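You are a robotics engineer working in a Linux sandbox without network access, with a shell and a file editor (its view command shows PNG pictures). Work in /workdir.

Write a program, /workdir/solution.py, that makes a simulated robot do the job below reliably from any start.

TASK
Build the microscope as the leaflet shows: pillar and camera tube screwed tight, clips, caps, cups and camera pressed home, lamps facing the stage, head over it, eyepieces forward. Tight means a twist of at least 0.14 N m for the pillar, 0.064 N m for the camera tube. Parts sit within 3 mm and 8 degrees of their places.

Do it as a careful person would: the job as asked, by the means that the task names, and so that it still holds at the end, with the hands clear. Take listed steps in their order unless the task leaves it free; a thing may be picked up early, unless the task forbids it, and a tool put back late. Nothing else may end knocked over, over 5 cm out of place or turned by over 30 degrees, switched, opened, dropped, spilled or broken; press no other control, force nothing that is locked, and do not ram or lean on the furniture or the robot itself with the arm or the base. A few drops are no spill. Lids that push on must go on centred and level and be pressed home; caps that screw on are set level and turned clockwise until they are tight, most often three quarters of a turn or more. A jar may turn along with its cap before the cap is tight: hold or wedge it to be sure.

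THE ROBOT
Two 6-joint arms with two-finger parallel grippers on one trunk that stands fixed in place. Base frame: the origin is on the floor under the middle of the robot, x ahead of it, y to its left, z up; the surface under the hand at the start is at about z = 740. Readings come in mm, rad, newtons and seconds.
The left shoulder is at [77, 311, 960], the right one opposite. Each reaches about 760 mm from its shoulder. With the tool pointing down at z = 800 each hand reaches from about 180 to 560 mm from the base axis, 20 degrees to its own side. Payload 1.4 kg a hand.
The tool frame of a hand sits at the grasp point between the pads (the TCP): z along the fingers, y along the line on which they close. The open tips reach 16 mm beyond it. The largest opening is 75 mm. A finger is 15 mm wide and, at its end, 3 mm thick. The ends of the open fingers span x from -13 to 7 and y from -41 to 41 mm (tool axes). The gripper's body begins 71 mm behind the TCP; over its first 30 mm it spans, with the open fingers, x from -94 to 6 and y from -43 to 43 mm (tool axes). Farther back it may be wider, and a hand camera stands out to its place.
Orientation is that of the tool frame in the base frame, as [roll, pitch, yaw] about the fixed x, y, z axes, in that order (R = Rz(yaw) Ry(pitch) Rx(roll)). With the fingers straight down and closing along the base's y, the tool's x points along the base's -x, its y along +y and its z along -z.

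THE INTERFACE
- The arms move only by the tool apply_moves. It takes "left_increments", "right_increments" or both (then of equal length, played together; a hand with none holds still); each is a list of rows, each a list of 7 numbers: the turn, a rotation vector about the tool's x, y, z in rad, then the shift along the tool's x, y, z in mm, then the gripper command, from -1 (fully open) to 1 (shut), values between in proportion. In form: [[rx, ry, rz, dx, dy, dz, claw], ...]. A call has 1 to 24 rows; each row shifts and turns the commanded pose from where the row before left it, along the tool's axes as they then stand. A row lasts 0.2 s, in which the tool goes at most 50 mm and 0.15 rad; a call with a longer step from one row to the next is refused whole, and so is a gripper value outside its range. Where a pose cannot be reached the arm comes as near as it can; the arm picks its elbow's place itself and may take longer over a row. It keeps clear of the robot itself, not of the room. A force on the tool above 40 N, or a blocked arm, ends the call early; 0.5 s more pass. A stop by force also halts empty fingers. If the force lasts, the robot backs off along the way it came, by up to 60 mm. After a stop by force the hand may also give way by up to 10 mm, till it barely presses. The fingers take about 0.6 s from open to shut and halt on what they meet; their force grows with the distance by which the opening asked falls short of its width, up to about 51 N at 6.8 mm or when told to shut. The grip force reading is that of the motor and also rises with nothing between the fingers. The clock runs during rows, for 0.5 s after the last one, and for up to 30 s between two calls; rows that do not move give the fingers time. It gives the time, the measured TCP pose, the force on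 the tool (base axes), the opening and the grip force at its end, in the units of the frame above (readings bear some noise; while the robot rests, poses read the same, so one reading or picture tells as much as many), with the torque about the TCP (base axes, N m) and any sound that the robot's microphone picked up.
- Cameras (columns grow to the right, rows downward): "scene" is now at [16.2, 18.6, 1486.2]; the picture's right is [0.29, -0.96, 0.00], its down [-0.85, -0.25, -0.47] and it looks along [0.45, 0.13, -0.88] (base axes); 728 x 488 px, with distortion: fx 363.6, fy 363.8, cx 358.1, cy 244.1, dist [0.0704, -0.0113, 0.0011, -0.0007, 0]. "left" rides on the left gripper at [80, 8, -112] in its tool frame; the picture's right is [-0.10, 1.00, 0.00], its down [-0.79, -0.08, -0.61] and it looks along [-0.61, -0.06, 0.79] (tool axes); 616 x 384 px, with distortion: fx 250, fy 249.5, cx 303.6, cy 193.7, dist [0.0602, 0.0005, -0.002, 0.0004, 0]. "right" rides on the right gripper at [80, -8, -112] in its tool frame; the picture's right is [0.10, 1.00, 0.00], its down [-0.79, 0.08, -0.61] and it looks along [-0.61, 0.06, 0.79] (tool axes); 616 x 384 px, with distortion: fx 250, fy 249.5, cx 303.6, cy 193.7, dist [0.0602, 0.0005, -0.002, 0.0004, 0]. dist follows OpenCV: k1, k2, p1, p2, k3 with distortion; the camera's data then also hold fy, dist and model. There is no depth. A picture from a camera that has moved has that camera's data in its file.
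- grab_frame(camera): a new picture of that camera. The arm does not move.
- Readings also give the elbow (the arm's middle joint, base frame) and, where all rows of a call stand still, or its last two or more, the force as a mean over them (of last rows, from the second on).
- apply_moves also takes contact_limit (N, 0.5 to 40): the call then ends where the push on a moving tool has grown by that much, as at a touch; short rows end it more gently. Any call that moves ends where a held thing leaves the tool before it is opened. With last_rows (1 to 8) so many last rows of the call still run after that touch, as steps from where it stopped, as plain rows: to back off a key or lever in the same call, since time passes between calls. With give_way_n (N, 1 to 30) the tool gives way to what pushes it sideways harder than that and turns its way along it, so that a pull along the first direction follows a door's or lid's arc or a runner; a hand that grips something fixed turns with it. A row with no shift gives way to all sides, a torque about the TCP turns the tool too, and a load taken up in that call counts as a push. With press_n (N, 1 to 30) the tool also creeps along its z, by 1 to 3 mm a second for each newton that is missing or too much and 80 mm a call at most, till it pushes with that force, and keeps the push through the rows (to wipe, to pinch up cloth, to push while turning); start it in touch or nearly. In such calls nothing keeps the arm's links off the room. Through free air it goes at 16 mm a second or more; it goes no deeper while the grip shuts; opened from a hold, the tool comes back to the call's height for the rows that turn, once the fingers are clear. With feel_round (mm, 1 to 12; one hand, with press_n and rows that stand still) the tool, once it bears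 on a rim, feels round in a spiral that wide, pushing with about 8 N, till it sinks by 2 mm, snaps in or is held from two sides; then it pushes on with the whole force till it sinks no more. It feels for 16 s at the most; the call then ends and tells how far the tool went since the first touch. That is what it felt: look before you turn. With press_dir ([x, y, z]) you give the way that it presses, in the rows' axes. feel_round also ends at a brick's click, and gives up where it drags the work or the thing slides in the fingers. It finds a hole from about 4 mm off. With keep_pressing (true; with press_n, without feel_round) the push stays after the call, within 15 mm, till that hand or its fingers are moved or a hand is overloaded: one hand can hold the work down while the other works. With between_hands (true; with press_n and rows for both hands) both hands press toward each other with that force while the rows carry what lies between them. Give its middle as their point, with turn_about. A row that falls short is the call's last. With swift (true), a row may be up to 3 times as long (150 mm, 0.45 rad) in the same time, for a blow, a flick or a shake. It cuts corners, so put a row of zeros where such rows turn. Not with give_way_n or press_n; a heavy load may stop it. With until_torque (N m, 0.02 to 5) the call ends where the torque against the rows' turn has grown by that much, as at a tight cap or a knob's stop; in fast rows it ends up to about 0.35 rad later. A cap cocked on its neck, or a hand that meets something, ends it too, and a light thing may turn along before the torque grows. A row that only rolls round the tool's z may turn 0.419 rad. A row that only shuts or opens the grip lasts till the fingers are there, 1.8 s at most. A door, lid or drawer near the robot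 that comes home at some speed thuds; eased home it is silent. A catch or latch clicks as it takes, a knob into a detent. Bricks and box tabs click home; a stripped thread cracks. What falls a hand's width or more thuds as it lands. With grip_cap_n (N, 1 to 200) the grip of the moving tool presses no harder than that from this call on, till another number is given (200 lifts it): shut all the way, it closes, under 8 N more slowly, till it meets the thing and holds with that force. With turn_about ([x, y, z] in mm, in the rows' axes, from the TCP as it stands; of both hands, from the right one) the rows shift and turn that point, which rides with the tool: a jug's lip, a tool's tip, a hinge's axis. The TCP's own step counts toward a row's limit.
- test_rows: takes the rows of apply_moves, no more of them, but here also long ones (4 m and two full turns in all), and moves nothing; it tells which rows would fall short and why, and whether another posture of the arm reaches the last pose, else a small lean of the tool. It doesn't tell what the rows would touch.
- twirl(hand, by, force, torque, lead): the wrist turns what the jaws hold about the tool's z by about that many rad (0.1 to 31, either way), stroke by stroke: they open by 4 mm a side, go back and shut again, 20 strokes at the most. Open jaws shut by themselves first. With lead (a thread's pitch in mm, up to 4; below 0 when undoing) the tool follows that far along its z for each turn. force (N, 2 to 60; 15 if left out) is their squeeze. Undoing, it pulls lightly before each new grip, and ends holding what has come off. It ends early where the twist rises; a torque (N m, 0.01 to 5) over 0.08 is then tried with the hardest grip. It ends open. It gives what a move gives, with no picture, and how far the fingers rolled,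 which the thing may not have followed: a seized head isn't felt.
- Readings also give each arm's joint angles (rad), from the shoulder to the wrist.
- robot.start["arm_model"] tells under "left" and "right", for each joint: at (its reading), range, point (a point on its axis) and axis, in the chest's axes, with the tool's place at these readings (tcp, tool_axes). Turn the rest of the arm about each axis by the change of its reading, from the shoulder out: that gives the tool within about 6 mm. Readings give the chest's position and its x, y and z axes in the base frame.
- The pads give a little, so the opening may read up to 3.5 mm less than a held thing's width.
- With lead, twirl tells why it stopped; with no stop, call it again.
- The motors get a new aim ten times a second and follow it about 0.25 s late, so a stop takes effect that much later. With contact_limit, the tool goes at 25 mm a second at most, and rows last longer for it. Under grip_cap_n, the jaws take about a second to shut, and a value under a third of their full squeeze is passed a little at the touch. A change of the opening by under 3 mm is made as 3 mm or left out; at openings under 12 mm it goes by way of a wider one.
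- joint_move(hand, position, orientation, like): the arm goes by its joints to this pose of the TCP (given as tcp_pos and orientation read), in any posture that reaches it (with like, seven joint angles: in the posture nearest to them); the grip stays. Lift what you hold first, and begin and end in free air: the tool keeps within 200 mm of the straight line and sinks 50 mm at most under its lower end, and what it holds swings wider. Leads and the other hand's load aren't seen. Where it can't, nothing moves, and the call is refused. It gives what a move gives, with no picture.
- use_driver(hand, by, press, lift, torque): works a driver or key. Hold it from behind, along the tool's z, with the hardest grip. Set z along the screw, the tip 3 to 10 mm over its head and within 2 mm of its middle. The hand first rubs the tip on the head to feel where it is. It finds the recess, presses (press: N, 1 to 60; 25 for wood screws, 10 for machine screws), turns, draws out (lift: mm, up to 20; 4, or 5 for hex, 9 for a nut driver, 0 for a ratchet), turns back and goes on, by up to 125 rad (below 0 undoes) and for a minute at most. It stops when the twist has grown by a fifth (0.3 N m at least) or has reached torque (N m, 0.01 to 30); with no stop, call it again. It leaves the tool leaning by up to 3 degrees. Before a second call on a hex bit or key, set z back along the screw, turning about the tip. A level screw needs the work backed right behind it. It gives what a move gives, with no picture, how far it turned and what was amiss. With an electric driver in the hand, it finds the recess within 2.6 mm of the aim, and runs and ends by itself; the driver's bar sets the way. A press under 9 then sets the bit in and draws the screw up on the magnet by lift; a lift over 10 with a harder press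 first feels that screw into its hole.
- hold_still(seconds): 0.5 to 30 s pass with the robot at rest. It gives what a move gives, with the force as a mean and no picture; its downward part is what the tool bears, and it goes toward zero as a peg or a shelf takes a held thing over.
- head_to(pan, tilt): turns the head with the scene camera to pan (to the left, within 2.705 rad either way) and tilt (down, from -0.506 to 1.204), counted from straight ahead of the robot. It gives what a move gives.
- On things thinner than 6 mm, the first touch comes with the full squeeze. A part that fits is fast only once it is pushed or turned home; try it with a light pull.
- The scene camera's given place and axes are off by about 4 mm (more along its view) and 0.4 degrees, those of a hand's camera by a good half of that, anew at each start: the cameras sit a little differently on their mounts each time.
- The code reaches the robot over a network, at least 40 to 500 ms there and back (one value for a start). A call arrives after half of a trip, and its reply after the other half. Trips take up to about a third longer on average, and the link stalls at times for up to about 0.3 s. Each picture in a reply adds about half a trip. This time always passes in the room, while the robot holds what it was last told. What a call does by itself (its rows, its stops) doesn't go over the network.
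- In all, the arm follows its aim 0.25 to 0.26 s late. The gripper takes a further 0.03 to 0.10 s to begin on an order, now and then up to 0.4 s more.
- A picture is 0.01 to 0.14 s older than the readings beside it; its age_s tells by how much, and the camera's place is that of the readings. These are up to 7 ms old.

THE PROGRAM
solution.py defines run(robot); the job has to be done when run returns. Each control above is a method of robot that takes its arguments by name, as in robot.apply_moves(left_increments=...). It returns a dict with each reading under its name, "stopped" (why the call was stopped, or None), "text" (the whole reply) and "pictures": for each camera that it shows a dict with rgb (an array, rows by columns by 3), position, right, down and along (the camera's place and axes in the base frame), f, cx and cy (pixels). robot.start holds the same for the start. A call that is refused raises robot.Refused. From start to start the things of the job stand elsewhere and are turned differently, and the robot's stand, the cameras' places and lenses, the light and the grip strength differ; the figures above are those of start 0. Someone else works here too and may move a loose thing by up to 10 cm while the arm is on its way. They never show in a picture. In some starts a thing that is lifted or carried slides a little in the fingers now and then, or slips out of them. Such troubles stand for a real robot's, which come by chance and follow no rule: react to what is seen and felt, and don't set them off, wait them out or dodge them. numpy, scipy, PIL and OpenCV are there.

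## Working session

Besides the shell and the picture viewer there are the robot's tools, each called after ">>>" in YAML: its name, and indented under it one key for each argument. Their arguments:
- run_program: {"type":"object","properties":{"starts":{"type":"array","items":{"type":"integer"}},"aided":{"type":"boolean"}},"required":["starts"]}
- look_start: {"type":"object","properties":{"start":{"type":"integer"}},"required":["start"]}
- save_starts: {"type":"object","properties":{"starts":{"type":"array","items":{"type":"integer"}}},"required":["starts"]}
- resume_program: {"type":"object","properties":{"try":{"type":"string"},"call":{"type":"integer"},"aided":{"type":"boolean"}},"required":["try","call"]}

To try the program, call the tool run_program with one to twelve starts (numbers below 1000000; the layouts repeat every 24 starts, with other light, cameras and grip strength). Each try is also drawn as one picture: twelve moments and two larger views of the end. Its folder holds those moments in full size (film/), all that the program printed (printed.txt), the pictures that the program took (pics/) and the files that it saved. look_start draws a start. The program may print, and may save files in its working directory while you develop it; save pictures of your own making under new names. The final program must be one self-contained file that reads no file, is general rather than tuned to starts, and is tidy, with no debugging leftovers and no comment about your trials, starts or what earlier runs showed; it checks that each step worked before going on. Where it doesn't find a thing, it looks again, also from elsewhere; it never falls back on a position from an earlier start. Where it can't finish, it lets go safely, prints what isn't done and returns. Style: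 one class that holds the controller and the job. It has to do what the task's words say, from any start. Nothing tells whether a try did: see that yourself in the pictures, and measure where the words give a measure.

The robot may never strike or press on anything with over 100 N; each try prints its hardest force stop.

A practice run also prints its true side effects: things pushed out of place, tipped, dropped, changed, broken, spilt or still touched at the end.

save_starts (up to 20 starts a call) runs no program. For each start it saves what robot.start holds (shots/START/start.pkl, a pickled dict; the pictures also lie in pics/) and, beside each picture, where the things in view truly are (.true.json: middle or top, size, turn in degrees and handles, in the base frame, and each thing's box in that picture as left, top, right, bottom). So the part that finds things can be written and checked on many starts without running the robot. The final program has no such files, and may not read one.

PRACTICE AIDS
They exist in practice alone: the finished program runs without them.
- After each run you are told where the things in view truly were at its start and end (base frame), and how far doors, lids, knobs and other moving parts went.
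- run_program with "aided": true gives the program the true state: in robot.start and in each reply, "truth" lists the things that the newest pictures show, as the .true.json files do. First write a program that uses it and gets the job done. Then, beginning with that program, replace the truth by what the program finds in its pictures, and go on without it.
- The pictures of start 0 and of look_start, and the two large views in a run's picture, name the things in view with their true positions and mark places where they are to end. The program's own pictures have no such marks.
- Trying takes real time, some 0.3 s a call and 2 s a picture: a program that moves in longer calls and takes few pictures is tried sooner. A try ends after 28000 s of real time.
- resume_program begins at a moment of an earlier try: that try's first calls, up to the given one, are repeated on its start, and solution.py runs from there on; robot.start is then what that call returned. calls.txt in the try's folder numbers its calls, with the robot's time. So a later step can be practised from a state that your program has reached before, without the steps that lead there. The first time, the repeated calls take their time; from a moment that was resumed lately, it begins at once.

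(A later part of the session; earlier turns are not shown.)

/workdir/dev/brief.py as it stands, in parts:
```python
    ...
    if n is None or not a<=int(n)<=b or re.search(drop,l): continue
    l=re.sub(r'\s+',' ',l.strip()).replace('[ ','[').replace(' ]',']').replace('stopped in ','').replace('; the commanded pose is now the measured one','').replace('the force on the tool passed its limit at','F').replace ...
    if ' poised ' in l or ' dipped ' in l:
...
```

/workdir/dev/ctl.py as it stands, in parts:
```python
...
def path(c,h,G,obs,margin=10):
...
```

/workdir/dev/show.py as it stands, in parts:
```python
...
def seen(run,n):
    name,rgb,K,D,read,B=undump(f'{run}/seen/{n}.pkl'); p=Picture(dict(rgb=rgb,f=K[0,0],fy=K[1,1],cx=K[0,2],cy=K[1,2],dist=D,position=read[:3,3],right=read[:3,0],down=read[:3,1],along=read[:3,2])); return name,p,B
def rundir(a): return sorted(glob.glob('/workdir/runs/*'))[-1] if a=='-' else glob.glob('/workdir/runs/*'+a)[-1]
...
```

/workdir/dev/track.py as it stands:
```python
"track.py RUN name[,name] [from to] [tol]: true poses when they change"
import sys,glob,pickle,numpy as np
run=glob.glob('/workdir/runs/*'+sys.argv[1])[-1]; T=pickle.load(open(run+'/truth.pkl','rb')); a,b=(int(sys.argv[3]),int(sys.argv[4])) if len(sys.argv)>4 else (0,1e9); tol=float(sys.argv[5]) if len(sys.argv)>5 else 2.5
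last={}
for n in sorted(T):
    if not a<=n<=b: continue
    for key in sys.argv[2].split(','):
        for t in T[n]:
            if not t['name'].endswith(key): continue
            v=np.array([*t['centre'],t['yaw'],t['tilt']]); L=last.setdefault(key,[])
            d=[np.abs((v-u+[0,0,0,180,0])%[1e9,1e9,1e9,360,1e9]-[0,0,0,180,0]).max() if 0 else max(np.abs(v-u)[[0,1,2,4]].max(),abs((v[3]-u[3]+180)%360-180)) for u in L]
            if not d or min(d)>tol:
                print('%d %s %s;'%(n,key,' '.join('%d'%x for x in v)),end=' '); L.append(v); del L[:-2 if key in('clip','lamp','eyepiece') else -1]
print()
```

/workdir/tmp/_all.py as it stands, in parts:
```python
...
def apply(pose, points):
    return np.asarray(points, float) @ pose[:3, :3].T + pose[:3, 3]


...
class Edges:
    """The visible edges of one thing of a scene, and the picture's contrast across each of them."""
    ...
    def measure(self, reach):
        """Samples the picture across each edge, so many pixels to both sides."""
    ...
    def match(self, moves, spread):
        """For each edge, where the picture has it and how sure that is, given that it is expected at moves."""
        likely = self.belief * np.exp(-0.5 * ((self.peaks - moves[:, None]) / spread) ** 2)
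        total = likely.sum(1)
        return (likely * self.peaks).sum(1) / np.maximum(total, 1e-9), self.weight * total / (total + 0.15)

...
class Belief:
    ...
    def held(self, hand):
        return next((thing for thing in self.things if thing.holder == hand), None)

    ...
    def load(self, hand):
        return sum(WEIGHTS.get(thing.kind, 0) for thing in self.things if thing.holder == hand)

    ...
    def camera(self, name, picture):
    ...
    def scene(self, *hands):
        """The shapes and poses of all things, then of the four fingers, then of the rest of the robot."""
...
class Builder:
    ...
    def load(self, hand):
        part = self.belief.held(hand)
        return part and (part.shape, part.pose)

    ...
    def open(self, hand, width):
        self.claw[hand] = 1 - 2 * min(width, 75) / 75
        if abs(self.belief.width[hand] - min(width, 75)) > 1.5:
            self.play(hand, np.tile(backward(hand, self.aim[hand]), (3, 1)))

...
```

```bash
cd /workdir/dev; cat > t41.py <<'EOF'
from show import *
import multiprocessing as mp
def job(s):
    run=rundir('033_start%d'%s); T=pickle.load(open(run+'/truth.pkl','rb')); out=[]; tot=0
    ns=sorted(int(os.path.basename(f)[:-4]) for f in glob.glob(run+'/seen/*.pkl'))
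    L=open(run+'/log.txt').read(); n0=int([l for l in L.split('\n') if 'SEARCHED' in l][0].split()[0])
    for n in ns:
        if n<=n0: continue
        name,p,B=seen(run,n)
        if name=='scene': continue
        base=B.of('base')[0]
        if base.lost: continue
        sc=B.scene(); C=B.camera(name,p)[0]; e=Edges(p,C,sc,1)
        if e.count<60: continue
        e.measure(3); sh=e.match(np.zeros(e.count),0.8)[1].sum()/e.weight.sum(); tot+=1
        if sh<0.42:
            tr=[t for t in T.get(n,[]) if t['name']=='microscope base']
            err=(apply(base.pose,base.shape.middle)-tr[0]['centre']).round() if tr else None
            out.append((n,name[0],round(sh,2),e.count,B.read[name].round(2),B.held(name) and B.held(name).kind,err))
    return s,tot,out
with mp.Pool(2) as P:
    for s,tot,out in P.imap(job,[2,4,6,8,12,13,16,18]):
        print('==',s,tot,len(out))
        for o in out[:14]: print('  ',*o)
EOF
time python t41.py
```

```text
== 2 207 8
   718 l 0.14 85 [-0.21  1.46  0.6   0.5   1.09 -0.5 ] None [ 4. -3.  0.]
   724 l 0.16 74 [-0.21  1.46  0.6   0.5   1.09 -0.5 ] None [ 4. -3.  0.]
   737 l 0.14 85 [-0.21  1.46  0.6   0.5   1.09 -0.5 ] None [ 4. -3.  0.]
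   749 l 0.13 78 [-0.21  1.46  0.61  0.5   1.09 -0.5 ] None [ 5. -1.  0.]
   755 l 0.12 100 [-0.21  1.46  0.61  0.5   1.09 -0.5 ] None [ 5. -1.  0.]
   774 l 0.13 83 [-0.21  1.46  0.61  0.5   1.09 -0.5 ] None [ 5. -1.  0.]
   795 l 0.12 84 [-0.21  1.46  0.61  0.5   1.09 -0.5 ] None [ 5. -1.  0.]
   839 l 0.33 116 [ 0.   -0.08  2.02  1.11  0.01  0.71] None [ 5. -2.  0.]
== 4 184 1
   208 l 0.38 71 [ 0.06  0.03  2.68 -0.06  0.31  0.74] None [ 7. -9.  0.]
== 6 113 4
   521 l 0.31 66 [-0.5   0.54  2.21 -0.63 -0.42 -0.86] None [6. 8. 0.]
   1117 l 0.38 102 [ 0.42  0.26  2.88 -0.86  0.49  0.45] None [6. 7. 0.]
   1119 l 0.41 101 [ 0.37  0.37  2.83 -0.93  0.45  0.41] None [6. 7. 0.]
   1623 l 0.32 78 [-0.14  1.02  1.58 -0.5   0.57 -1.21] lamp [6. 7. 0.]
== 8 117 3
   78 l 0.37 78 [ 0.81  0.53  2.2  -0.15  0.54  0.74] None [5. 1. 0.]
   462 r 0.09 99 [ 0.94  0.71  1.65  0.72  0.01 -1.73] None [5. 2. 0.]
   1188 r 0.08 89 [ 0.2   0.88  1.07  0.69 -0.71  0.56] None [4. 2. 0.]
== 12 225 11
   322 r 0.4 70 [ 0.21  0.14  2.57  0.35 -0.48 -1.29] clip [9. 3. 0.]
   629 r 0.32 82 [ 0.62  0.12  2.31  0.39 -0.01  0.07] None [9. 3. 0.]
   631 r 0.31 61 [0.61 0.19 2.33 0.29 0.   0.06] None [9. 3. 0.]
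   812 r 0.38 289 [ 0.19  0.31  1.78  0.99 -0.62 -1.41] None [9. 3. 0.]
   938 l 0.29 74 [-0.11  1.13  0.98  0.46  0.36  0.44] None [9. 3. 0.]
   1286 l 0.35 60 [ 0.29  0.44  2.41 -0.6   0.41  0.35] None [8. 3. 0.]
   1547 r 0.3 95 [ 0.46  0.38  2.07  0.12 -0.61 -0.87] None [8. 3. 0.]
   1600 r 0.31 108 [ 0.12 -0.77  2.6   0.7  -0.24 -0.74] None [8. 3. 0.]
   1712 r 0.4 171 [ 0.66  0.03  2.02  0.77 -0.17 -0.97] None [8. 3. 0.]
   1757 r 0.4 178 [ 0.08  0.81  0.96  1.02 -0.63 -1.1 ] None [8. 3. 0.]
   1761 r 0.39 141 [ 0.12 -0.2   2.27  0.66 -0.25 -0.61] None [8. 3. 0.]
== 13 135 1
   994 l 0.24 80 [-0.54  1.11  1.13  1.03 -1.05 -1.77] lamp [5. 3. 0.]
== 16 110 0
== 18 124 2
   1125 r 0.42 129 [ 0.91  0.5   2.45 -0.69  0.32  0.21] cap [12. -2.  0.]
   1130 r 0.39 162 [ 0.95  0.44  2.55 -0.71  0.34  0.23] None [12. -2.  0.]
real	0m15.665s
user	0m21.089s
sys	0m2.146s
```

```bash
cd /workdir/dev; for s in 0 1 2 3 4 6 8 12 13 16 17 18; do grep "STOP" ../runs/033_start$s/log.txt | grep -v "left the tool" | while read a n rest; do echo "s$s $n $(echo $rest | sed -e 's/stopped in //' -e 's/the force on the tool passed its limit at/F/' -e 's/(the readings.*stop)//' -e 's/; the comm.*//' -e 's/the arm was //')  | $(awk -v n=$n '$1==n-1' ../runs/033_start$s/joints.txt | sed -e 's/fr \[[^]]*\]//' | tr -s ' ' | cut -c1-110) | $(awk -v n=$n '$1==n-1 || $1==n-2' ../runs/033_start$s/log.txt | tail -1 | cut -c1-30)"; done; done
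```

```text
s0 494 row 4 (left hand): F 41 N  (hand on the other arm)  | 493 l lag [ 22. -7. 23. 72. 147. -159.] tcp [476.9 167.4 788.9] w 9.4 f [-9.5 5.7 36.1] | 492 poised [-0.4 -2.7] [-36.0 
s3 385 row 3 (right hand): blocked (hand on something outside)  | 384 r lag [ -1. 87. 40. 226. -34. -4.] tcp [453.4 17.3 786.3] w 9.4 f [-1.3 -0.3 14.7] | 384 push 15 [-1.7  0.3  1.6] [
s4 339 row 3 (left hand): blocked  | 338 l lag [ 3. 108. 53. 171. -9. 6.] tcp [673.3 1.7 779.5] w 9.3 f [-10. 3.9 15.4] | 338 push 12 [ 0.1  3.9 -0.5] [
s4 355 row 3 (left hand): blocked (hand on something outside)  | 354 l lag [ 5. 73. 47. 148. 6. 4.] tcp [680.4 -3.2 790.7] w 0.0 f [-1.8 2. 9.8] | 354 stamped 9 [3.5 -5.5 -1.5|-
s4 370 row 2 (left hand): F 40 N   | 369 l lag [ -1. 69. 53. 124. -15. -0.] tcp [688.4 6. 788.2] w 0.0 f [ 2.1 -0.5 7.5] | 369 stamped 9 [7.9 0.9 -5.0|-0
s4 389 row 3 (left hand): blocked (hand on something outside)  | 388 l lag [ 1. 80. 38. 146. 13. 1.] tcp [683.4 -3.3 789.8] w 0.0 f [ 3.5 -3.4 7.8] | 388 stamped 9 [5.8 -3.6 -0.6|-
s4 410 row 3 (left hand): blocked (hand on something outside)  | 409 l lag [ -1. 76. 53. 125. -31. -2.] tcp [687.1 0.9 790.7] w 0.2 f [ 3. -0.9 9.8] | 409 stamped 9 [7.2 -3.2 0.9|-1
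s4 425 row 3 (left hand): blocked (hand on something outside)  | 424 l lag [ -2. 59. 31. 102. 6. -1.] tcp [679.7 -2.5 792.3] w 0.0 f [ 1.6 -0.4 4.1] | 424 stamped 6 [3.8 -3.6 3.3|-0
s4 551 row 3 (left hand): blocked  | 550 l lag [ 3. 83. 39. 121. 5. -2.] tcp [628.9 -2. 782. ] w 9.5 f [-4. 2.3 13.2] | 550 push 9 [0.1 3.1 0.4] [-4. 
s4 566 row 3 (left hand): blocked (hand on something outside)  | 565 l lag [ -2. 74. 31. 147. -0. -1.] tcp [641.4 -6.4 790.8] w 0.0 f [-1.8 0. 6.6] | 565 stamped 9 [5.6 -3.4 -2.5|-
s4 581 row 3 (right hand): blocked (hand on something outside)  | 580 r lag [-2. 57. 22. 84. 24. 0.] tcp [639. -13.3 791.3] w 0.0 f [-2.8 -0.9 7.1] | 580 stamped 6 [2.9 1.0 -0.2|0.
s4 599 row 3 (left hand): blocked (hand on something outside)  | 598 l lag [ -1. 76. 77. 135. -50. -0.] tcp [646.7 -1.8 787. ] w 0.0 f [ 2. -1.1 10.4] | 598 stamped 12 [9.2 -2.2 -6.6|
s4 615 row 3 (right hand): blocked (hand on something outside)  | 614 r lag [ -0. 56. 59. 113. -10. 11.] tcp [643. -7.3 788. ] w 0.0 f [-3.6 -1.4 7.5] | 614 stamped 9 [7.6 1.6 -6.1|0.
s4 641 row 3 (left hand): blocked (hand on something outside)  | 640 l lag [ -6. 92. 2. 142. 4. -6.] tcp [643. -5.3 791.6] w 0.0 f [ 1.6 -1.6 9.3] | 640 stamped 9 [5.7 -0.7 -2.4|-
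s4 701 row 7 (left hand): blocked (forearm on something outside)  |  | 699 swivel -145.94 26.12 0.40
s4 1268 row 24 (right hand): blocked  |  | 1267 held 0.72 35.90
s4 1310 row 18 (right hand): blocked  | 1309 l lag [ 2. 11. 10. -8. 11. -2.] tcp [677.9 128.7 861.3] w 73.7 f [-3.9 1.1 1.4] | 
s4 1313 row 9 (right hand): blocked  | 1312 l lag [ 70. 13. -1. 18. 62. -30.] tcp [ 308.9 288.8 1409.3] w 73.7 f [ 0.4 -0.3 1.9] | 
s4 1343 row 24 (right hand): blocked  |  | 1341 held 0.54 55.90
s4 1344 row 9 (right hand): blocked  | 1343 r lag [ 1. 28. 19. 34. 5. -1.] tcp [623.1 14.7 912. ] w 55.9 f [ 1. -0.1 -4.3] | 1343 TROUBLE the right arm sto
s6 577 row 5 (right hand): F 40 N   |  | 576 watch ((0.62 0.85) (None N
s8 1768 row 11 (right hand): blocked  | 1767 r lag [ 2. 6. -11. 4. -0. 6.] tcp [ 767.8 -237.8 827.2] w 55.8 f [-2.9 0.1 1. ] | 1767 grasp head [0.9 -0.8 -1.1
s12 264 row 4 (left hand): F 45 N   | 263 l lag [ -0. 61. -1. -70. 15. 3.] tcp [343.7 319.5 769.5] w 25.6 f [-13.4 0. 27.8] | 
s12 524 row 1 (right hand): F 40 N   | 523 r lag [ -42. 38. 14. -109. -11. -21.] tcp [ 299.1 -186.5 758. ] w 25.6 f [-10.8 10. 16.7] | 
s12 816 row 9 (right hand): blocked  |  | 
s18 379 row 3 (left hand): F 40 N   | 378 l lag [-52. 67. 0. -70. -68. -15.] tcp [351. 139.3 756.6] w 24.4 f [-3.8 14.3 20.7] | 
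s18 424 row 4 (left hand): F 44 N   | 423 l lag [-34. 65. -21. -62. -47. 26.] tcp [341.2 130.4 756.7] w 24.8 f [-10.3 15.8 28.8] | 
s18 459 row 4 (left hand): F 41 N   | 458 l lag [-14. 55. -22. -72. -25. 5.] tcp [337.5 138. 758.6] w 24.8 f [-9.9 11.6 22.3] | 
s18 662 row 4 (left hand): F 40 N   | 661 l lag [ 20. 83. 0. 31. 13. -44.] tcp [550.6 58. 832.7] w 13.5 f [-11.4 3.1 21.8] | 
```

```bash
cd /workdir; cat src/i_finder.py
```

```text
# ---------------------------------------------------------------- finding things

# For each material, against the mat: mean and deviation of the logs of brightness, redness and blueness.
TINTS = np.array([[(-0.05, 0, 0), (0.22, 0.025, 0.025)], [(0.25, 0.27, 0.09), (0.33, 0.035, 0.035)],
                  [(-1.08, 0.2, 0.12), (0.35, 0.08, 0.06)], [(-0.05, 0.2, 0.09), (0.45, 0.08, 0.05)],
                  [(-0.55, -0.23, 0.68), (0.35, 0.15, 0.17)], [(-0.5, 0.24, 0.17), (0.2, 0.025, 0.022)],
                  [(0.54, 0.28, 0), (0.2, 0.04, 0.05)]], np.float32)
MAINLY = {"base": [WHITE], "wide tray": [TRAY], "small tray": [TRAY], "head": [WHITE, BLACK], "arm": [WHITE], "pillar": [METAL],
          "camera": [BLUE], "filter": [BLUE], "lamp": [BLACK, METAL], "eyepiece": [BLACK, METAL], "tube": [BLACK, METAL],
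          "clip": [METAL]}
HOMES = {"plate": ("wide tray", (0, 0, 14)), "filter": ("wide tray", (-80, 0, 14)), "pillar": ("small tray", (0, 0, 4.5))}
LEVELS = (0, 4.5, 14, DECK)
CELLS = {"base": 7, "wide tray": 6, "small tray": 6, "head": 6, "arm": 5, "lamp": 3, "clip": 2.5}
LIES = {"head": [X, -X, -Y, -Z], "arm": [X, -X, -Z], "pillar": [X], "sleeve": [X], "camera": [-Z], "cap": [X], "tube": [-Z],
        "eyepiece": [-Z], "clip": [-Z]}


def tints(colours, green):
    return np.log((colours + 6) / (np.float32(green) + 6)) @ np.array([[0, 1, 0], [1, -1, -1], [0, 0, 1]], np.float32)


def likeness(tint, mean, scatter):
    """How well tints go with a material, in eighths of a log."""
    return (8 * np.log(np.exp(-0.5 * np.minimum(((tint - mean) / scatter) ** 2 @ np.ones(3, np.float32), 40)) / np.prod(scatter, -1) + 5)).astype(np.int8)


def greenish(colours):
    return (colours[..., 1] > 1.17 * colours[..., 0]) & (colours[..., 1] > 1.05 * colours[..., 2])


def find_mat(picture, camera):
    """The mat's near right and far left corners, and whether it ends within the picture."""
    _, labels, sizes, _ = cv2.connectedComponentsWithStats(greenish(picture.smooth).astype(np.uint8))
    pixels = np.argwhere(labels == 1 + sizes[1:, 4].argmax())[::3, ::-1]
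    rays = picture.rays(pixels) @ camera[:3, :3].T
    places = camera[:2, 3] + rays[:, :2] * (TABLE - camera[2, 3]) / rays[:, 2:]
    return np.percentile(places, [0.2, 99.8], axis=0), picture.contains(pixels, 2).all()


def find_leaflet(picture, camera, mat):
    """The leaflet's pose, by where its white rim borders on the mat."""
    green = greenish(picture.smooth)
    white = (picture.smooth.min(2) > np.median(picture.smooth[green, 1])) & ~green
    guesses = np.mgrid[mat[1, 0] - 290:mat[1, 0] - 160:4, mat[:, 1].mean() - 200:mat[:, 1].mean() + 200:6, -9:9.1:1.5].reshape(3, -1).T
    poses, merit = frames(np.column_stack([guesses[:, :2], 0 * guesses[:, 0] + TABLE]), spin(2, guesses[:, 2] * DEG)), 0
    for inward in (4, 9, -4, -9):
        rim = [(0, y, inward) for y in range(-210, 211, 30)] + [(0, way * (218 - inward), z) for z in range(10, 121, 22) for way in (1, -1)]
        pixels = picture.project(spread(inverse(camera) @ poses, rim @ rot(38 * DEG * Y).T))
        merit += picture.sample(pixels, (white if inward > 0 else green).astype(np.float32)).mean(1)
    return poses[merit.argmax()]


class View:
    """A picture with the arms as they stood, to be set against what is known."""

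    def __init__(self, belief, name, picture):
        self.name, self.picture, self.arms = name, picture, belief.arms()
        green = greenish(picture.smooth[::4, ::4])
        if green.sum() > 150 or name not in belief.greens:
            belief.greens[name] = np.median(picture.smooth[::4, ::4][green], 0) if green.any() else COLOURS[MAT]
        self.green = belief.greens[name]

    def prepare(self, belief):
        """Draws all that is known into the picture, freed of distortion."""
        picture = self.picture
        belief.recall(self.arms)
        self.camera = belief.camera(self.name, picture)[0]
        tint = tints(cv2.undistort(picture.smooth, picture.lens, picture.distortion), self.green)
        self.likes = np.stack([likeness(tint, *material) for material in TINTS])
        pixels = np.mgrid[0.5:picture.width:2, 0.5:picture.height:2].T
        self.rays = unit(np.dstack([pixels, np.ones(pixels.shape[:2])]) @ np.linalg.inv(picture.lens).T).astype(np.float32)
        rays = self.rays @ self.camera[:3, :3].T
        self.depth = ((TABLE - 2 - self.camera[2, 3]) / np.minimum(rays[..., 2], -1e-3)).astype(np.float32)
        places = self.camera[:2, 3] + rays[..., :2] * self.depth[..., None]
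        near, far = places - belief.mat[0], (places - belief.mat[1]).max(-1)
        known = (near[..., 0] > 6) & (near[..., 1] > -120) & (far < 250) & picture.contains(picture.project(self.rays), 3)
        self.material = np.where(known, MAT, NOTHING).astype(np.uint8)
        for shape, pose in belief.scene():
            self.draw(shape, pose)
        for beyond in (far, -near[..., 1]):
            samples = tint[::2, ::2][(beyond > 12) & (beyond < 80) & (self.material == MAT)]
            zone = cv2.resize((beyond > -10).astype(np.uint8), tint.shape[1::-1], interpolation=cv2.INTER_NEAREST).view(bool)
            likes = likeness(tint[zone], np.median(samples, 0), [0.3, 0.045, 0.05]) if len(samples) > 30 else 50
            self.likes[MAT][zone] = np.maximum(self.likes[MAT][zone], likes)

    def draw(self, shape, pose):
        seen = inverse(pose) @ self.camera
        for rows in np.array_split(np.arange(len(self.rays)), 8):
            depth, material = (v.reshape(len(rows), -1) for v in shape.cast(seen[:3, 3], self.rays[rows].reshape(-1, 3) @ seen[:3, :3].T))
            nearer = (depth < self.depth[rows]) & (self.material[rows] != HAND)
            self.depth[rows] = np.where(nearer, depth, self.depth[rows])
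            self.material[rows] = np.where(nearer, material, self.material[rows])

    def gains(self, materials):
        """For each pixel: how much better these materials explain it than what is known, and how deep it is free."""
        size, known = self.likes.shape[:0:-1], np.zeros(self.likes.shape[1:], np.int8)
        for material, likes in enumerate(self.likes):
            near = cv2.dilate((self.material == material).astype(np.uint8), np.ones((3, 3)))
            known = np.maximum(known, likes * cv2.resize(near, size, interpolation=cv2.INTER_NEAREST).view(np.int8))
        free = self.depth * self.rays[..., 2] * ~cv2.dilate((self.material >= HAND).astype(np.uint8), np.ones((5, 5))).view(bool)
        seam = cv2.resize(cv2.morphologyEx(self.material, cv2.MORPH_GRADIENT, np.ones((3, 3))), size, interpolation=cv2.INTER_NEAREST)
        gain = np.clip((self.likes[materials].max(0) - known) / np.float32(20), -1, np.where(seam, np.float32(0.2), np.float32(1)))
        return np.dstack([gain, cv2.resize(free, size, interpolation=cv2.INTER_NEAREST)])

    def sharpness(self, points):
        """Pixels to the millimetre at these points, as a mean; nothing where they are hidden."""
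        inside = apply(inverse(self.camera), points)
        pixels = (inside @ self.picture.lens.T)[:, :2] / np.maximum(inside[:, 2:], 1)
        column, row = (np.clip(pixels, 0, [self.picture.width - 1, self.picture.height - 1]) / 2).astype(int).T
        seen = self.picture.contains(pixels, 8) & (self.depth[row, column] > np.linalg.norm(inside, axis=1) - 6)
        return np.mean(seen * (inside[:, 2] > 20) * np.minimum(self.picture.lens[0, 0] / np.linalg.norm(inside, axis=1), 1.3))


class Stencil:
    """One way for a kind of thing to lie: points that it fills, then points on the ground just round it, with weights."""

    def __init__(self, kind, up, cell, bonus):
        shape, random = SHAPES[kind], np.random.default_rng(0)
        self.pose, self.bonus = resting(kind, up) if kind in HANDLES else frame(TABLE * Z), bonus
        inside = random.uniform(shape.low, shape.high, (12000, 3))
        depth = -shape.distance(inside)
        core, inside = inside[depth.argmax()], inside[(depth > -0.4) & (depth < 1.5 * cell)]
        placed = apply(self.pose, np.vstack([inside[:400], shape.cloud]))[:, :2]
        ground = random.uniform(placed.min(0) - 3 * cell, placed.max(0) + 3 * cell, (900, 2))
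        ground = ground[np.abs(cdist(ground, placed).min(1) - 1.9 * cell) < 0.5 * cell]
        ground = apply(inverse(self.pose), np.column_stack([ground, np.full(len(ground), TABLE + 1)]))
        ground = ground[shape.distance(ground) > cell][:50]
        self.points = np.vstack([core, inside[:99], ground])
        self.weights = np.append(np.full(100, 0.01), np.full(len(ground), -0.6 / len(ground)))
        self.pose = shifted(self.pose, -apply(self.pose, core) * [1, 1, 0])

    @classmethod
    @functools.cache
    def of(cls, kind):
        usual = RESTS.get(kind, [Z]) + [Y] * (kind == "head")
        return [cls(kind, up, CELLS.get(kind, 3.5), 0.1 * (i < len(usual))) for i, up in enumerate(usual + LIES.get(kind, []))]


class Evidence:
    """How much all views speak for one kind of thing at each cell of the room over the mat."""

    def __init__(self, belief, views, kind):
        self.kind, self.cell, shape = kind, CELLS.get(kind, 3.5), SHAPES[kind]
        self.stencils = Stencil.of(kind)
        top = max(apply(stencil.pose, stencil.points)[:, 2].max() for stencil in self.stencils) + 30 - TABLE
        self.low = np.append(belief.mat[0] - 30, TABLE)
        size = (np.append(belief.mat[1] - belief.mat[0] + 60, top) / self.cell).astype(int)
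        total, weight = np.zeros((2, size[2], size[1], size[0]), np.float32)
        materials = MAINLY.get(kind, [BLACK])
        for view in views:
            gains, lens = view.gains(materials), view.picture.lens
            seen = lens @ (inverse(view.camera) @ frame(self.low, self.cell * np.eye(3)))[:3]
            level = (np.arange(size[1])[:, None] * seen[2, 1] + np.arange(size[0]) * seen[2, 0]).astype(np.float32)
            for k in range(size[2]):
                plane = np.column_stack([seen[:, :2], seen[:, 3] + k * seen[:, 2]])
                layer, depth = cv2.warpPerspective(gains, plane, size[:2], flags=cv2.WARP_INVERSE_MAP), level + np.float32(plane[2, 2])
                counts = ((depth > 20) & (depth < layer[..., 1] + 3)) * np.float32(lens[0, 0]) / np.maximum(depth, 200)
                total[k] += counts * layer[..., 0]
                weight[k] += counts
        self.volume = np.ascontiguousarray((total / (weight + 0.15)).T)
        places = self.low + self.cell * np.mgrid[:size[0], :size[1], :1].reshape(3, -1).T
        eye, things = places.mean(0) + 1e5 * Z, belief.scene()[:len(KIT)]
        ground = [1e5 - cast(things, frame(eye), unit(part - eye))[0] for part in np.array_split(places, 16)]
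        self.ground = cv2.dilate(np.concatenate(ground).reshape(size[:2]), np.ones((int(1.5 * shape.radius / self.cell) | 1,) * 2))

    def fill(self, stencil, poses):
        """How well a stencil goes with the evidence at each of these poses."""
        cells = (spread(poses, stencil.points) - self.low) / self.cell
        found = map_coordinates(self.volume, np.moveaxis(cells, -1, 0), order=1, mode="nearest")
        return found @ stencil.weights + np.minimum(cells[..., :100, 2].min(-1) * self.cell + 1, 0) / 10

    def guesses(self, count):
        """The stencils and poses, flat on some level, that go best with the evidence and differ from each other."""
        found, shape, strides = [], SHAPES[self.kind], np.array(self.volume.strides) // 4
        for stencil in self.stencils:
            turns = 1 if self.kind in ROUND and abs(stencil.pose[2, 2]) > 0.7 else int(np.clip(shape.radius * 4 / self.cell, 24, 90))
            for level in LEVELS if self.kind in HANDLES else (0,):
                pose = shifted(stencil.pose, level * Z)
                layer = self.volume[..., round((apply(pose, stencil.points[0])[2] - TABLE) / self.cell)]
                layer = layer + 0.5 * cv2.dilate(np.ascontiguousarray(layer), np.ones((int(2 * shape.radius / self.cell) | 1,) * 2))
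                layer = np.where(self.ground > level - 1 if level else True, layer, -1).ravel()
                spots = np.argpartition(-layer, 3000)[:3000]
                spots = spots[layer[spots] > 0.25]
                for yaw in np.arange(turns if len(spots) else 0) * 2 * math.pi / turns:
                    there = frame(axes=spin(2, yaw)) @ pose
                    offsets = ((apply(there, stencil.points) - TABLE * Z) / self.cell).round().astype(int) @ strides
                    merit = self.volume.take(spots[:, None] * strides[1] + offsets, mode="clip") @ stencil.weights + stencil.bonus
                    for i in np.argsort(-merit)[:2 + 300 // turns]:
                        place = self.low[:2] + self.cell * np.array(divmod(spots[i], self.volume.shape[1]))
                        found.append((merit[i], stencil, shifted(there, np.append(place, 0))))
        return self.distinct(found, count)

    def distinct(self, guesses, count):
        """The best of these guesses (merit, stencil, pose) that differ from each other."""
        guesses, shape, chosen = sorted(guesses, key=lambda guess: -guess[0])[:2000], SHAPES[self.kind], []
        marks = np.array([shape.low * Z, shape.high * Z]) if self.kind in ROUND else self.stencils[0].points[:16]
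        marks, left = spread(np.array([pose for _, _, pose in guesses]).reshape(-1, 4, 4), marks), np.ones(len(guesses), bool)
        while left.any() and len(chosen) < count:
            chosen.append(guesses[left.argmax()])
            left &= np.linalg.norm(marks - marks[left.argmax()], axis=2).mean(1) > 3 + 0.2 * shape.radius
        return chosen

    def uneven(self, pose):
        """Whether anything lies near enough to a thing at this pose to prop it up."""
        cell = np.clip((apply(pose, SHAPES[self.kind].middle) - self.low)[:2] / self.cell, 0, np.array(self.ground.shape) - 1).astype(int)
        return self.ground[tuple(cell)] > 2

    def climb(self, stencil, pose, free, pace=1.0):
        """The pose near this one that goes best with the evidence; it may tilt and rise only if it is free to."""
        random, shape = np.random.default_rng(0), SHAPES[self.kind]
        scale = pace * self.cell * np.array([1, 1, free, *np.array([1.5 * free, 1.5 * free, 1.5]) / shape.radius])
        for share in (1, 1, 1, 0.7, 0.5, 0.35):
            steps, middle = random.standard_normal((100, 6)) * scale * share, apply(pose, shape.middle)
            steps[0] = 0
            poses = frames(middle + steps[:, :3], Rotation.from_rotvec(steps[:, 3:]).as_matrix()) @ frame(-middle) @ pose
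            fills = self.fill(stencil, poses)
            pose = poses[fills.argmax()]
        return fills.max() + stencil.bonus - 0.1 * free, stencil, pose


def reversed_(tray):
    """A tray's pose with its ends exchanged, which leaves its outline as it is."""
    return tray.pose @ frame(2 * tray.shape.middle * [1, 1, 0], spin(2, math.pi))


def trials(belief, evidence):
    """The poses that are worth a close fit, each with its merit so far and whether it is free to tilt."""
    guesses, found = evidence.guesses(16), []
    for tray in belief.of(HOMES[evidence.kind][0]) if evidence.kind in HOMES else ():
        for pose in () if tray.lost else (tray.pose, reversed_(tray)):
            fill, _, pose = evidence.climb(evidence.stencils[0], pose @ frame(HOMES[evidence.kind][1]), False, 0.5)
            found.append((fill + 0.5, pose, False))
    for free in (False, True) if evidence.kind in HANDLES else (False,):
        climbed = [evidence.climb(stencil, pose, free) for _, stencil, pose in guesses if not free or evidence.uneven(pose)]
        found += [(fill, pose, free) for fill, _, pose in evidence.distinct(climbed, 5 - free)]
    return found


def find(belief, views, thing, least):
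    """Places a lost thing where the views speak most for it and its edges fit, if that has the least merit asked for."""
    evidence, start, results = Evidence(belief, views, thing.kind), belief.state(), []
    for fill, pose, free in trials(belief, evidence):
        if any(0.5 * fill + 0.88 < result[0] for result in results):
            continue
        belief.restore(start)
        turn = 1.5 * evidence.cell / thing.shape.radius / DEG
        belief.place(thing, pose, doubt(3, turn + 2) if free else doubt((3, 3, 0.5), (1, 1, turn)) if thing.kind in HANDLES
                     else doubt((4, 4, 0.05), (0.02, 0.02, turn)))
        sharp = np.array([view.sharpness(apply(pose, evidence.stencils[0].points[:100])) for view in views])
        found = counted = 0
        for i in np.argsort(-sharp)[:6]:
            if sharp[i] > 0.1 and (counted < 1.5 or found > 0.3 * counted):
                belief.recall(views[i].arms)
                share = belief.observe(views[i].name, views[i].picture, thing, least=0.3)
                found, counted = (found + sharp[i] * share, counted + sharp[i]) if share is not None else (found, counted)
        share = found / (counted + 0.05)
        TRACE.append((thing.kind, fill, share, counted, free, share + 0.5 * fill, belief.pose(thing)))
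        results.append((share + 0.5 * fill, share, counted, apply(pose, thing.shape.middle), belief.state()))
    results.sort(key=lambda result: -result[0])
    merit, share, counted, _, state = results[0] if results else (0, 0, 0, None, start)
    belief.restore(state if merit > least and share > 0.33 else start)
    belief.recall(start[3])
    thing.clues, thing.sure = [result[3] for result in results], merit > 1.1 and counted > 2.2
    for view in () if thing.lost else views:
        view.draw(thing.shape, thing.pose)
    for tray in belief.of(HOMES[thing.kind][0]) if thing.kind in HOMES and not thing.lost else ():
        if np.linalg.norm(apply(reversed_(tray), HOMES[thing.kind][1]) - thing.pose[:3, 3]) < 20:
            belief.place(tray, reversed_(tray), doubt((2, 2, 0.05), (0.02, 0.02, 0.7)))
    return merit


def lacks(belief, name, picture, thing):
    """Whether a picture has the colours of what lies behind a thing rather than the thing's own."""
    scene, camera, index = belief.scene(), belief.camera(name, picture)[0], belief.things.index(thing)
    inside = apply(inverse(camera) @ scene[index][1], Stencil.of(thing.kind)[0].points[:100])
    pixels, (_, material, owner) = picture.project(inside), cast(scene, camera, unit(inside))
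    behind = cast(scene[:index] + scene[index + 1:], camera, unit(inside))[1]
    seen = (owner == index) & picture.contains(pixels, 3) & (inside[:, 2] > 20) & (behind < HAND) & (behind != material)
    if seen.sum() < 30:
        return False
    tint = tints(picture.sample(pixels[None, seen])[0], belief.greens[name])
    own, other = (likeness(tint, *TINTS[which[seen]].swapaxes(0, 1)) for which in (material, behind))
    return np.mean(other > own + 8) > 0.6


TRACE = []
```

```bash
cd /workdir/dev; for s in 4 6 8 12 16 18; do echo "== $s"; awk '/SEARCHED/{print; c++; if(c==2) exit} /find (clip|lamp|head)/{print}' ../runs/033_start$s/log.txt | cut -d' ' -f1,3- | tr '\n' ';' | sed -e 's/True/T/g' -e 's/False/F/g' | cut -c1-900; echo; python track.py 033_start$s clip,lamp,head 0 60; done; cat t36.py t37.py
```

```text
== 4
43 head 1.15 1.31 T T;43 lamp 1.15 1.23 T T;43 lamp 1.15 1.17 T T;43 clip 1.15 1.00 F F;43 clip 1.15 1.00 F F;43 clip 0.95 1.03 T F;43 clip 0.95 0.76 F F;43 clip 0.75 0.62 F F;75 lamp 1.15 1.24 T T;75 lamp 1.15 1.22 T T;75 clip 1.15 1.08 F F;75 clip 1.15 1.08 F F;75 clip 0.95 1.04 T F;75 clip 0.95 0.64 F F;75 clip 0.75 0.64 F F;75 (clip LOST) MB 263;118 clip 1.15 0.99 F F;118 clip 0.95 0.99 T F;126 clip 1.15 1.04 F F;126 clip 0.95 1.04 T F;126 () MB 263;

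3 clip 347 263 749 -129 90; 3 clip 459 225 750 74 90; 3 lamp 500 449 749 -65 91; 3 lamp 512 384 748 21 90; 3 head 450 -294 802 -122 0; 
== 6
45 head 1.15 1.26 T T;45 lamp 1.15 1.13 F T;45 lamp 1.15 1.13 F T;45 clip 1.15 1.26 T T;45 clip 1.15 0.93 F F;45 lamp 0.95 1.14 T T;45 lamp 0.95 1.06 T F;45 clip 0.95 0.66 F F;45 clip 0.75 0.65 F F;72 lamp 1.15 1.11 F T;72 lamp 1.15 1.11 F T;72 clip 1.15 1.24 T T;72 clip 1.15 0.87 F F;72 lamp 0.95 1.11 T T;72 lamp 0.95 1.04 T F;72 clip 0.95 0.83 F F;72 clip 0.75 0.72 F F;72 (clip LOST) MB 267;112 clip 1.15 0.76 F F;112 clip 0.95 0.76 F F;112 clip 0.75 0.76 T F;119 clip 1.15 0.83 F F;119 clip 0.95 0.83 F F;119 clip 0.75 0.83 T F;119 (clip[ 426. -353.    7.]) MB 267;

3 clip 314 21 745 131 90; 3 clip 394 471 750 9 90; 3 lamp 293 359 753 -35 89; 3 lamp 391 325 753 31 90; 3 head 738 -299 772 82 61; 
== 8
45 head 1.15 1.26 T F;45 lamp 1.15 1.31 T T;45 lamp 1.15 1.00 F F;45 clip 1.15 0.99 F F;45 clip 1.15 0.99 F F;45 lamp 0.95 0.97 T F;45 clip 0.95 0.97 T F;45 clip 0.95 0.63 F F;45 clip 0.75 0.61 F F;72 head 1.15 1.35 T T;72 lamp 1.15 1.30 T T;72 lamp 1.15 1.03 F F;72 clip 1.15 0.98 F F;72 clip 1.15 0.98 F F;72 lamp 0.95 1.03 T F;72 clip 0.95 0.98 T F;72 clip 0.95 0.83 F F;72 clip 0.75 0.75 T F;72 (clip[250.  22.   4.]) MB 255;201 clip 1.15 1.23 T T;208 clip 1.15 1.22 T T;208 () MB 285;

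4 clip 488 498 745 38 66; 4 clip 322 518 748 -165 90; 4 lamp 321 405 751 40 95; 4 lamp 571 284 748 -81 90; 4 head 812 -232 802 95 0; 
== 12
45 head 1.15 1.29 T T;45 lamp 1.15 1.27 T T;45 lamp 1.15 1.22 T T;45 clip 1.15 1.17 T T;45 clip 1.15 0.61 F F;45 clip 0.95 0.93 F F;45 clip 0.75 0.93 T F;79 lamp 1.15 1.28 T T;79 lamp 1.15 1.26 T T;79 clip 1.15 1.20 T T;79 clip 1.15 0.64 F F;79 clip 0.95 0.67 F F;79 clip 0.75 0.67 F F;79 (clip LOST) MB 270;121 clip 1.15 0.71 F F;121 clip 0.95 0.71 F F;121 clip 0.75 0.71 F F;133 clip 1.15 0.79 F F;133 clip 0.95 0.79 F F;133 clip 0.75 0.79 T F;133 (clip[-126. -204.   -2.]) MB 270;

3 clip 338 330 750 84 90; 3 clip 683 407 745 -81 90; 3 lamp 665 212 748 174 90; 3 lamp 547 453 748 4 90; 3 head 372 -115 802 -63 0; 
== 16
44 head 1.15 0.81 F F;44 lamp 1.15 0.71 F F;44 lamp 1.15 0.71 F F;44 clip 1.15 0.83 F F;44 clip 1.15 0.83 F F;44 head 0.95 0.82 F F;44 lamp 0.95 0.70 F F;44 lamp 0.95 0.70 F F;44 clip 0.95 0.90 F F;44 clip 0.95 0.90 F F;44 head 0.75 0.82 F F;44 lamp 0.75 0.70 F F;44 lamp 0.75 0.70 F F;44 clip 0.75 0.90 T F;44 clip 0.75 0.95 T F;58 head 1.15 0.87 F F;58 lamp 1.15 0.79 F F;58 lamp 1.15 0.79 F F;58 clip 1.15 0.89 F F;58 clip 1.15 0.89 F F;58 head 0.95 0.84 F F;58 lamp 0.95 0.80 F F;58 lamp 0.95 0.80 F F;58 clip 0.95 0.89 F F;58 clip 0.95 0.89 F F;58 head 0.75 0.84 F F;58 lamp 0.75 0.80 T F;58 lamp 0.75 1.09 T F;58 clip 0.75 0.84 T F;58 clip 0.75 0.81 T F;58 (head LOST lamp[ 137. -727.    0.] clip[ 330. -588.   11.] clip[ 312. -535.    9.]) MB 252;100 head 1.15 0.78 F F;100 head 0.95 0.78 F F;100 head 0.75 0.78 F F;100 head 1.15 0.78 F F;100 head 0.95 0.78 F F;100 head 0.75 0.78 F F;100 (hea

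3 clip 421 323 750 -121 90; 3 clip 444 513 748 53 90; 3 lamp 507 503 751 -123 95; 3 lamp 610 516 748 167 90; 3 head 745 -190 782 -136 90; 
== 18
44 head 1.15 1.23 T T;44 lamp 1.15 1.36 T T;44 lamp 1.15 1.35 T T;44 clip 1.15 1.23 T T;44 clip 1.15 0.71 F F;44 clip 0.95 0.70 F F;44 clip 0.75 0.70 F F;92 lamp 1.15 1.38 T T;92 lamp 1.15 1.37 T T;92 clip 1.15 1.28 T T;92 clip 1.15 0.92 F F;92 clip 0.95 0.90 F F;92 clip 0.75 0.90 T F;92 (clip[165. -49.  -4.]) MB 290;233 clip 1.15 1.32 T T;242 clip 1.15 1.28 T T;242 () MB 295;

3 clip 445 424 749 -54 90; 3 clip 296 262 745 -88 90; 3 lamp 317 -12 748 -38 90; 3 lamp 522 459 748 -118 90; 3 head 461 -146 807 108 8; 
"finder over the surveys"
from lib import *
cv2.setNumThreads(1)
def entries(s): return [e for e in pickle.load(open(surveys()[s]+'/log.pkl','rb')) if 'pic' in e]
def setup(B,e):
    feed(B,e['r'])
    for h in SIDE: B.way[h]=e['way'][h].copy()
def err(kind,pose,ref):
    sh=SHAPES[kind]; c=[p for k,p in ref if k==kind]
    if not c: return ''
    p=min(c,key=lambda p:np.linalg.norm(apply(p,sh.middle)-apply(pose,sh.middle)))
    d=np.linalg.norm(apply(p,sh.middle)-apply(pose,sh.middle)); a=angle(p[:3,2],pose[:3,2]) if kind in ROUND or kind=='camera' else np.linalg.norm(rotvec(inverse(p)@pose))
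    return d,a/DEG
def go(s,verbose=False):
    t0=time.time(); E=entries(s); B=Belief(); setup(B,E[0]); pic=Picture(E[0]['pic']); B.mat,whole=find_mat(pic,pic.read); ref=pickle.load(open(f'../tmp/fit_{s}.pkl','rb'))
    B.place(B.things[0],find_leaflet(pic,pic.read,B.mat)); views=[View(B,'scene',pic)]; views[0].prepare(B); out=[]; M={}
    def do(t,least=0.6):
        if t.kind in KINDS and not verbose:
            ev=Evidence(B,views,t.kind); k=int(8/ev.cell); im=np.clip(ev.volume[...,k]*127+128,0,255).astype(np.uint8)[::-1,::-1]; z=ev.cell/1.8
            im=cv2.cvtColor(cv2.resize(im,None,fx=z,fy=z),cv2.COLOR_GRAY2BGR)
            for kk,p in ref:
                if kk==t.kind: u=(apply(p,t.shape.middle)-ev.low)/1.8; cv2.circle(im,(int(im.shape[1]-u[1]),int(im.shape[0]-u[0])),int(t.shape.radius/1.8+5),(0,0,255))
            cv2.putText(im,'%d %s'%(s,t.kind),(3,14),0,0.5,(0,255,255)); cv2.imwrite(f'../tmp/ev_{s}_{t.kind}.png',im)
        TRACE.clear(); t1=time.time(); M[t]=find(B,views,t,least)
        if verbose and (not KINDS or t.kind in KINDS):
            print(t.kind,'%.1fs'%(time.time()-t1))
            for k,fill,sh,cn,fr,me,p in sorted(TRACE,key=lambda r:-r[5])[:verbose]: print('    fill %.2f share %.2f n %.1f free %d merit %.2f'%(fill,sh,cn,fr,me),apply(p,t.shape.middle).round(),p[2,:3].round(1),np.round(err(k,p,ref) or 0,1))
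    for t in B.things[1:4]: do(t)
    S=[]
    for e in E[1:-1]:
        setup(B,e); pic=Picture(e['pic']); name=e['cam']
        for f in (0,1): B.observe(name,pic,f)
        S.append('/'.join('-' if x is None else '%d'%(x*10) for x in [B.observe(name,pic,t) for t in B.things[1:4]]))
        views.append(View(B,name,pic))
    if verbose: print(*S)
    p=[p for k,p in ref if k=='base'][0]; G=B.things[1].pose@frame(axes=spin(2,math.pi*(p[:3,0]@B.things[1].pose[:3,0]<0)))@inverse(p); ref[:]=[(k,G@p) for k,p in ref]
    for least in (1.15,0.95,0.75):
        if not any(t.lost for t in B.things): break
        B.mat=find_mat(views[0].picture,B.camera('scene',views[0].picture)[0])[0]
        for v in views: v.prepare(B)
        for t in B.things:
            if t.lost: do(t,least)
    for t in B.things[1:]:
        e=None if t.lost else err(t.kind,t.pose,ref)
        if t.lost or (e and (e[0]>5 or e[1]>7)) or M[t]<0.95: out.append('%s %s m%.2f'%(t.kind,'LOST' if t.lost else np.round(e or 0,0),M[t]))
    print(s,(B.mat[1]-B.mat[0]).round(),whole,'%.0fs'%(time.time()-t0),' | '.join(out),flush=True)
    if verbose: import resource; print("MB",resource.getrusage(0).ru_maxrss//1024)
    pickle.dump([(t.kind,t.pose) for t in B.things],open(f'../tmp/found_{s}.pkl','wb'))
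    ims=[]
    for t in B.things[4:]:
        e=None if t.lost else err(t.kind,t.pose,ref)
        if e and (e[0]>6 or e[1]>20):
            for v in views: v.prepare(B)
            sh=np.array([v.sharpness(apply(t.pose,t.shape.sparse)) for v in views])
            for i in np.argsort(-sh)[:2]:
                B.recall(views[i].arms); C=B.camera(views[i].name,views[i].picture)[0]; u=views[i].picture.project(apply(inverse(C)@t.pose,t.shape.middle)); r=t.shape.radius*sh[i]*1.3+8
                for idx in ([],[B.things.index(t)]):
                    im=overlay(views[i].picture,C,B.scene(),idx,110/r,(u[0]-r,u[1]-r,u[0]+r,u[1]+r)); cv2.putText(im,'%d %s'%(s,t.kind),(3,14),0,0.5,(0,255,255)); ims.append(im)
    pickle.dump(ims,open(f'../tmp/ims_{s}.pkl','wb'))
if __name__=='__main__':
    for s in sys.argv[1:]: KINDS=s.split(':')[1:]; go(int(s.split(':')[0].strip('v')),s.split(':')[0].count('v'))
"crops round places: S:x,y"
from lib import *
ims=[]
for a in sys.argv[1:]:
    s,xy=a.split(':'); s=int(s); p=np.array([*map(float,xy.split(',')),750]); E=[e for e in pickle.load(open(surveys()[s]+'/log.pkl','rb')) if 'pic' in e]; best=[]
    for e in E:
        pic=Picture(e['pic']); m=apply(inverse(pic.read),p); u=pic.project(m)
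        if m[2]>30 and pic.contains(u,25): best.append((pic.lens[0,0]/np.linalg.norm(m),pic,u,e['cam']))
    best.sort(key=lambda b:-b[0])
    for sh,pic,u,cam in best[:1]+[b for b in best if b[3]=='scene'][:1]:
        r=110*sh; im=overlay(pic,pic.read,[],[],125/r,(u[0]-r,u[1]-r,u[0]+r,u[1]+r),flip=cam!='scene'); cv2.putText(im,a,(3,14),0,0.5,(0,255,255)); ims.append(im)
mont(ims,'/workdir/tmp/m.png',6)
```

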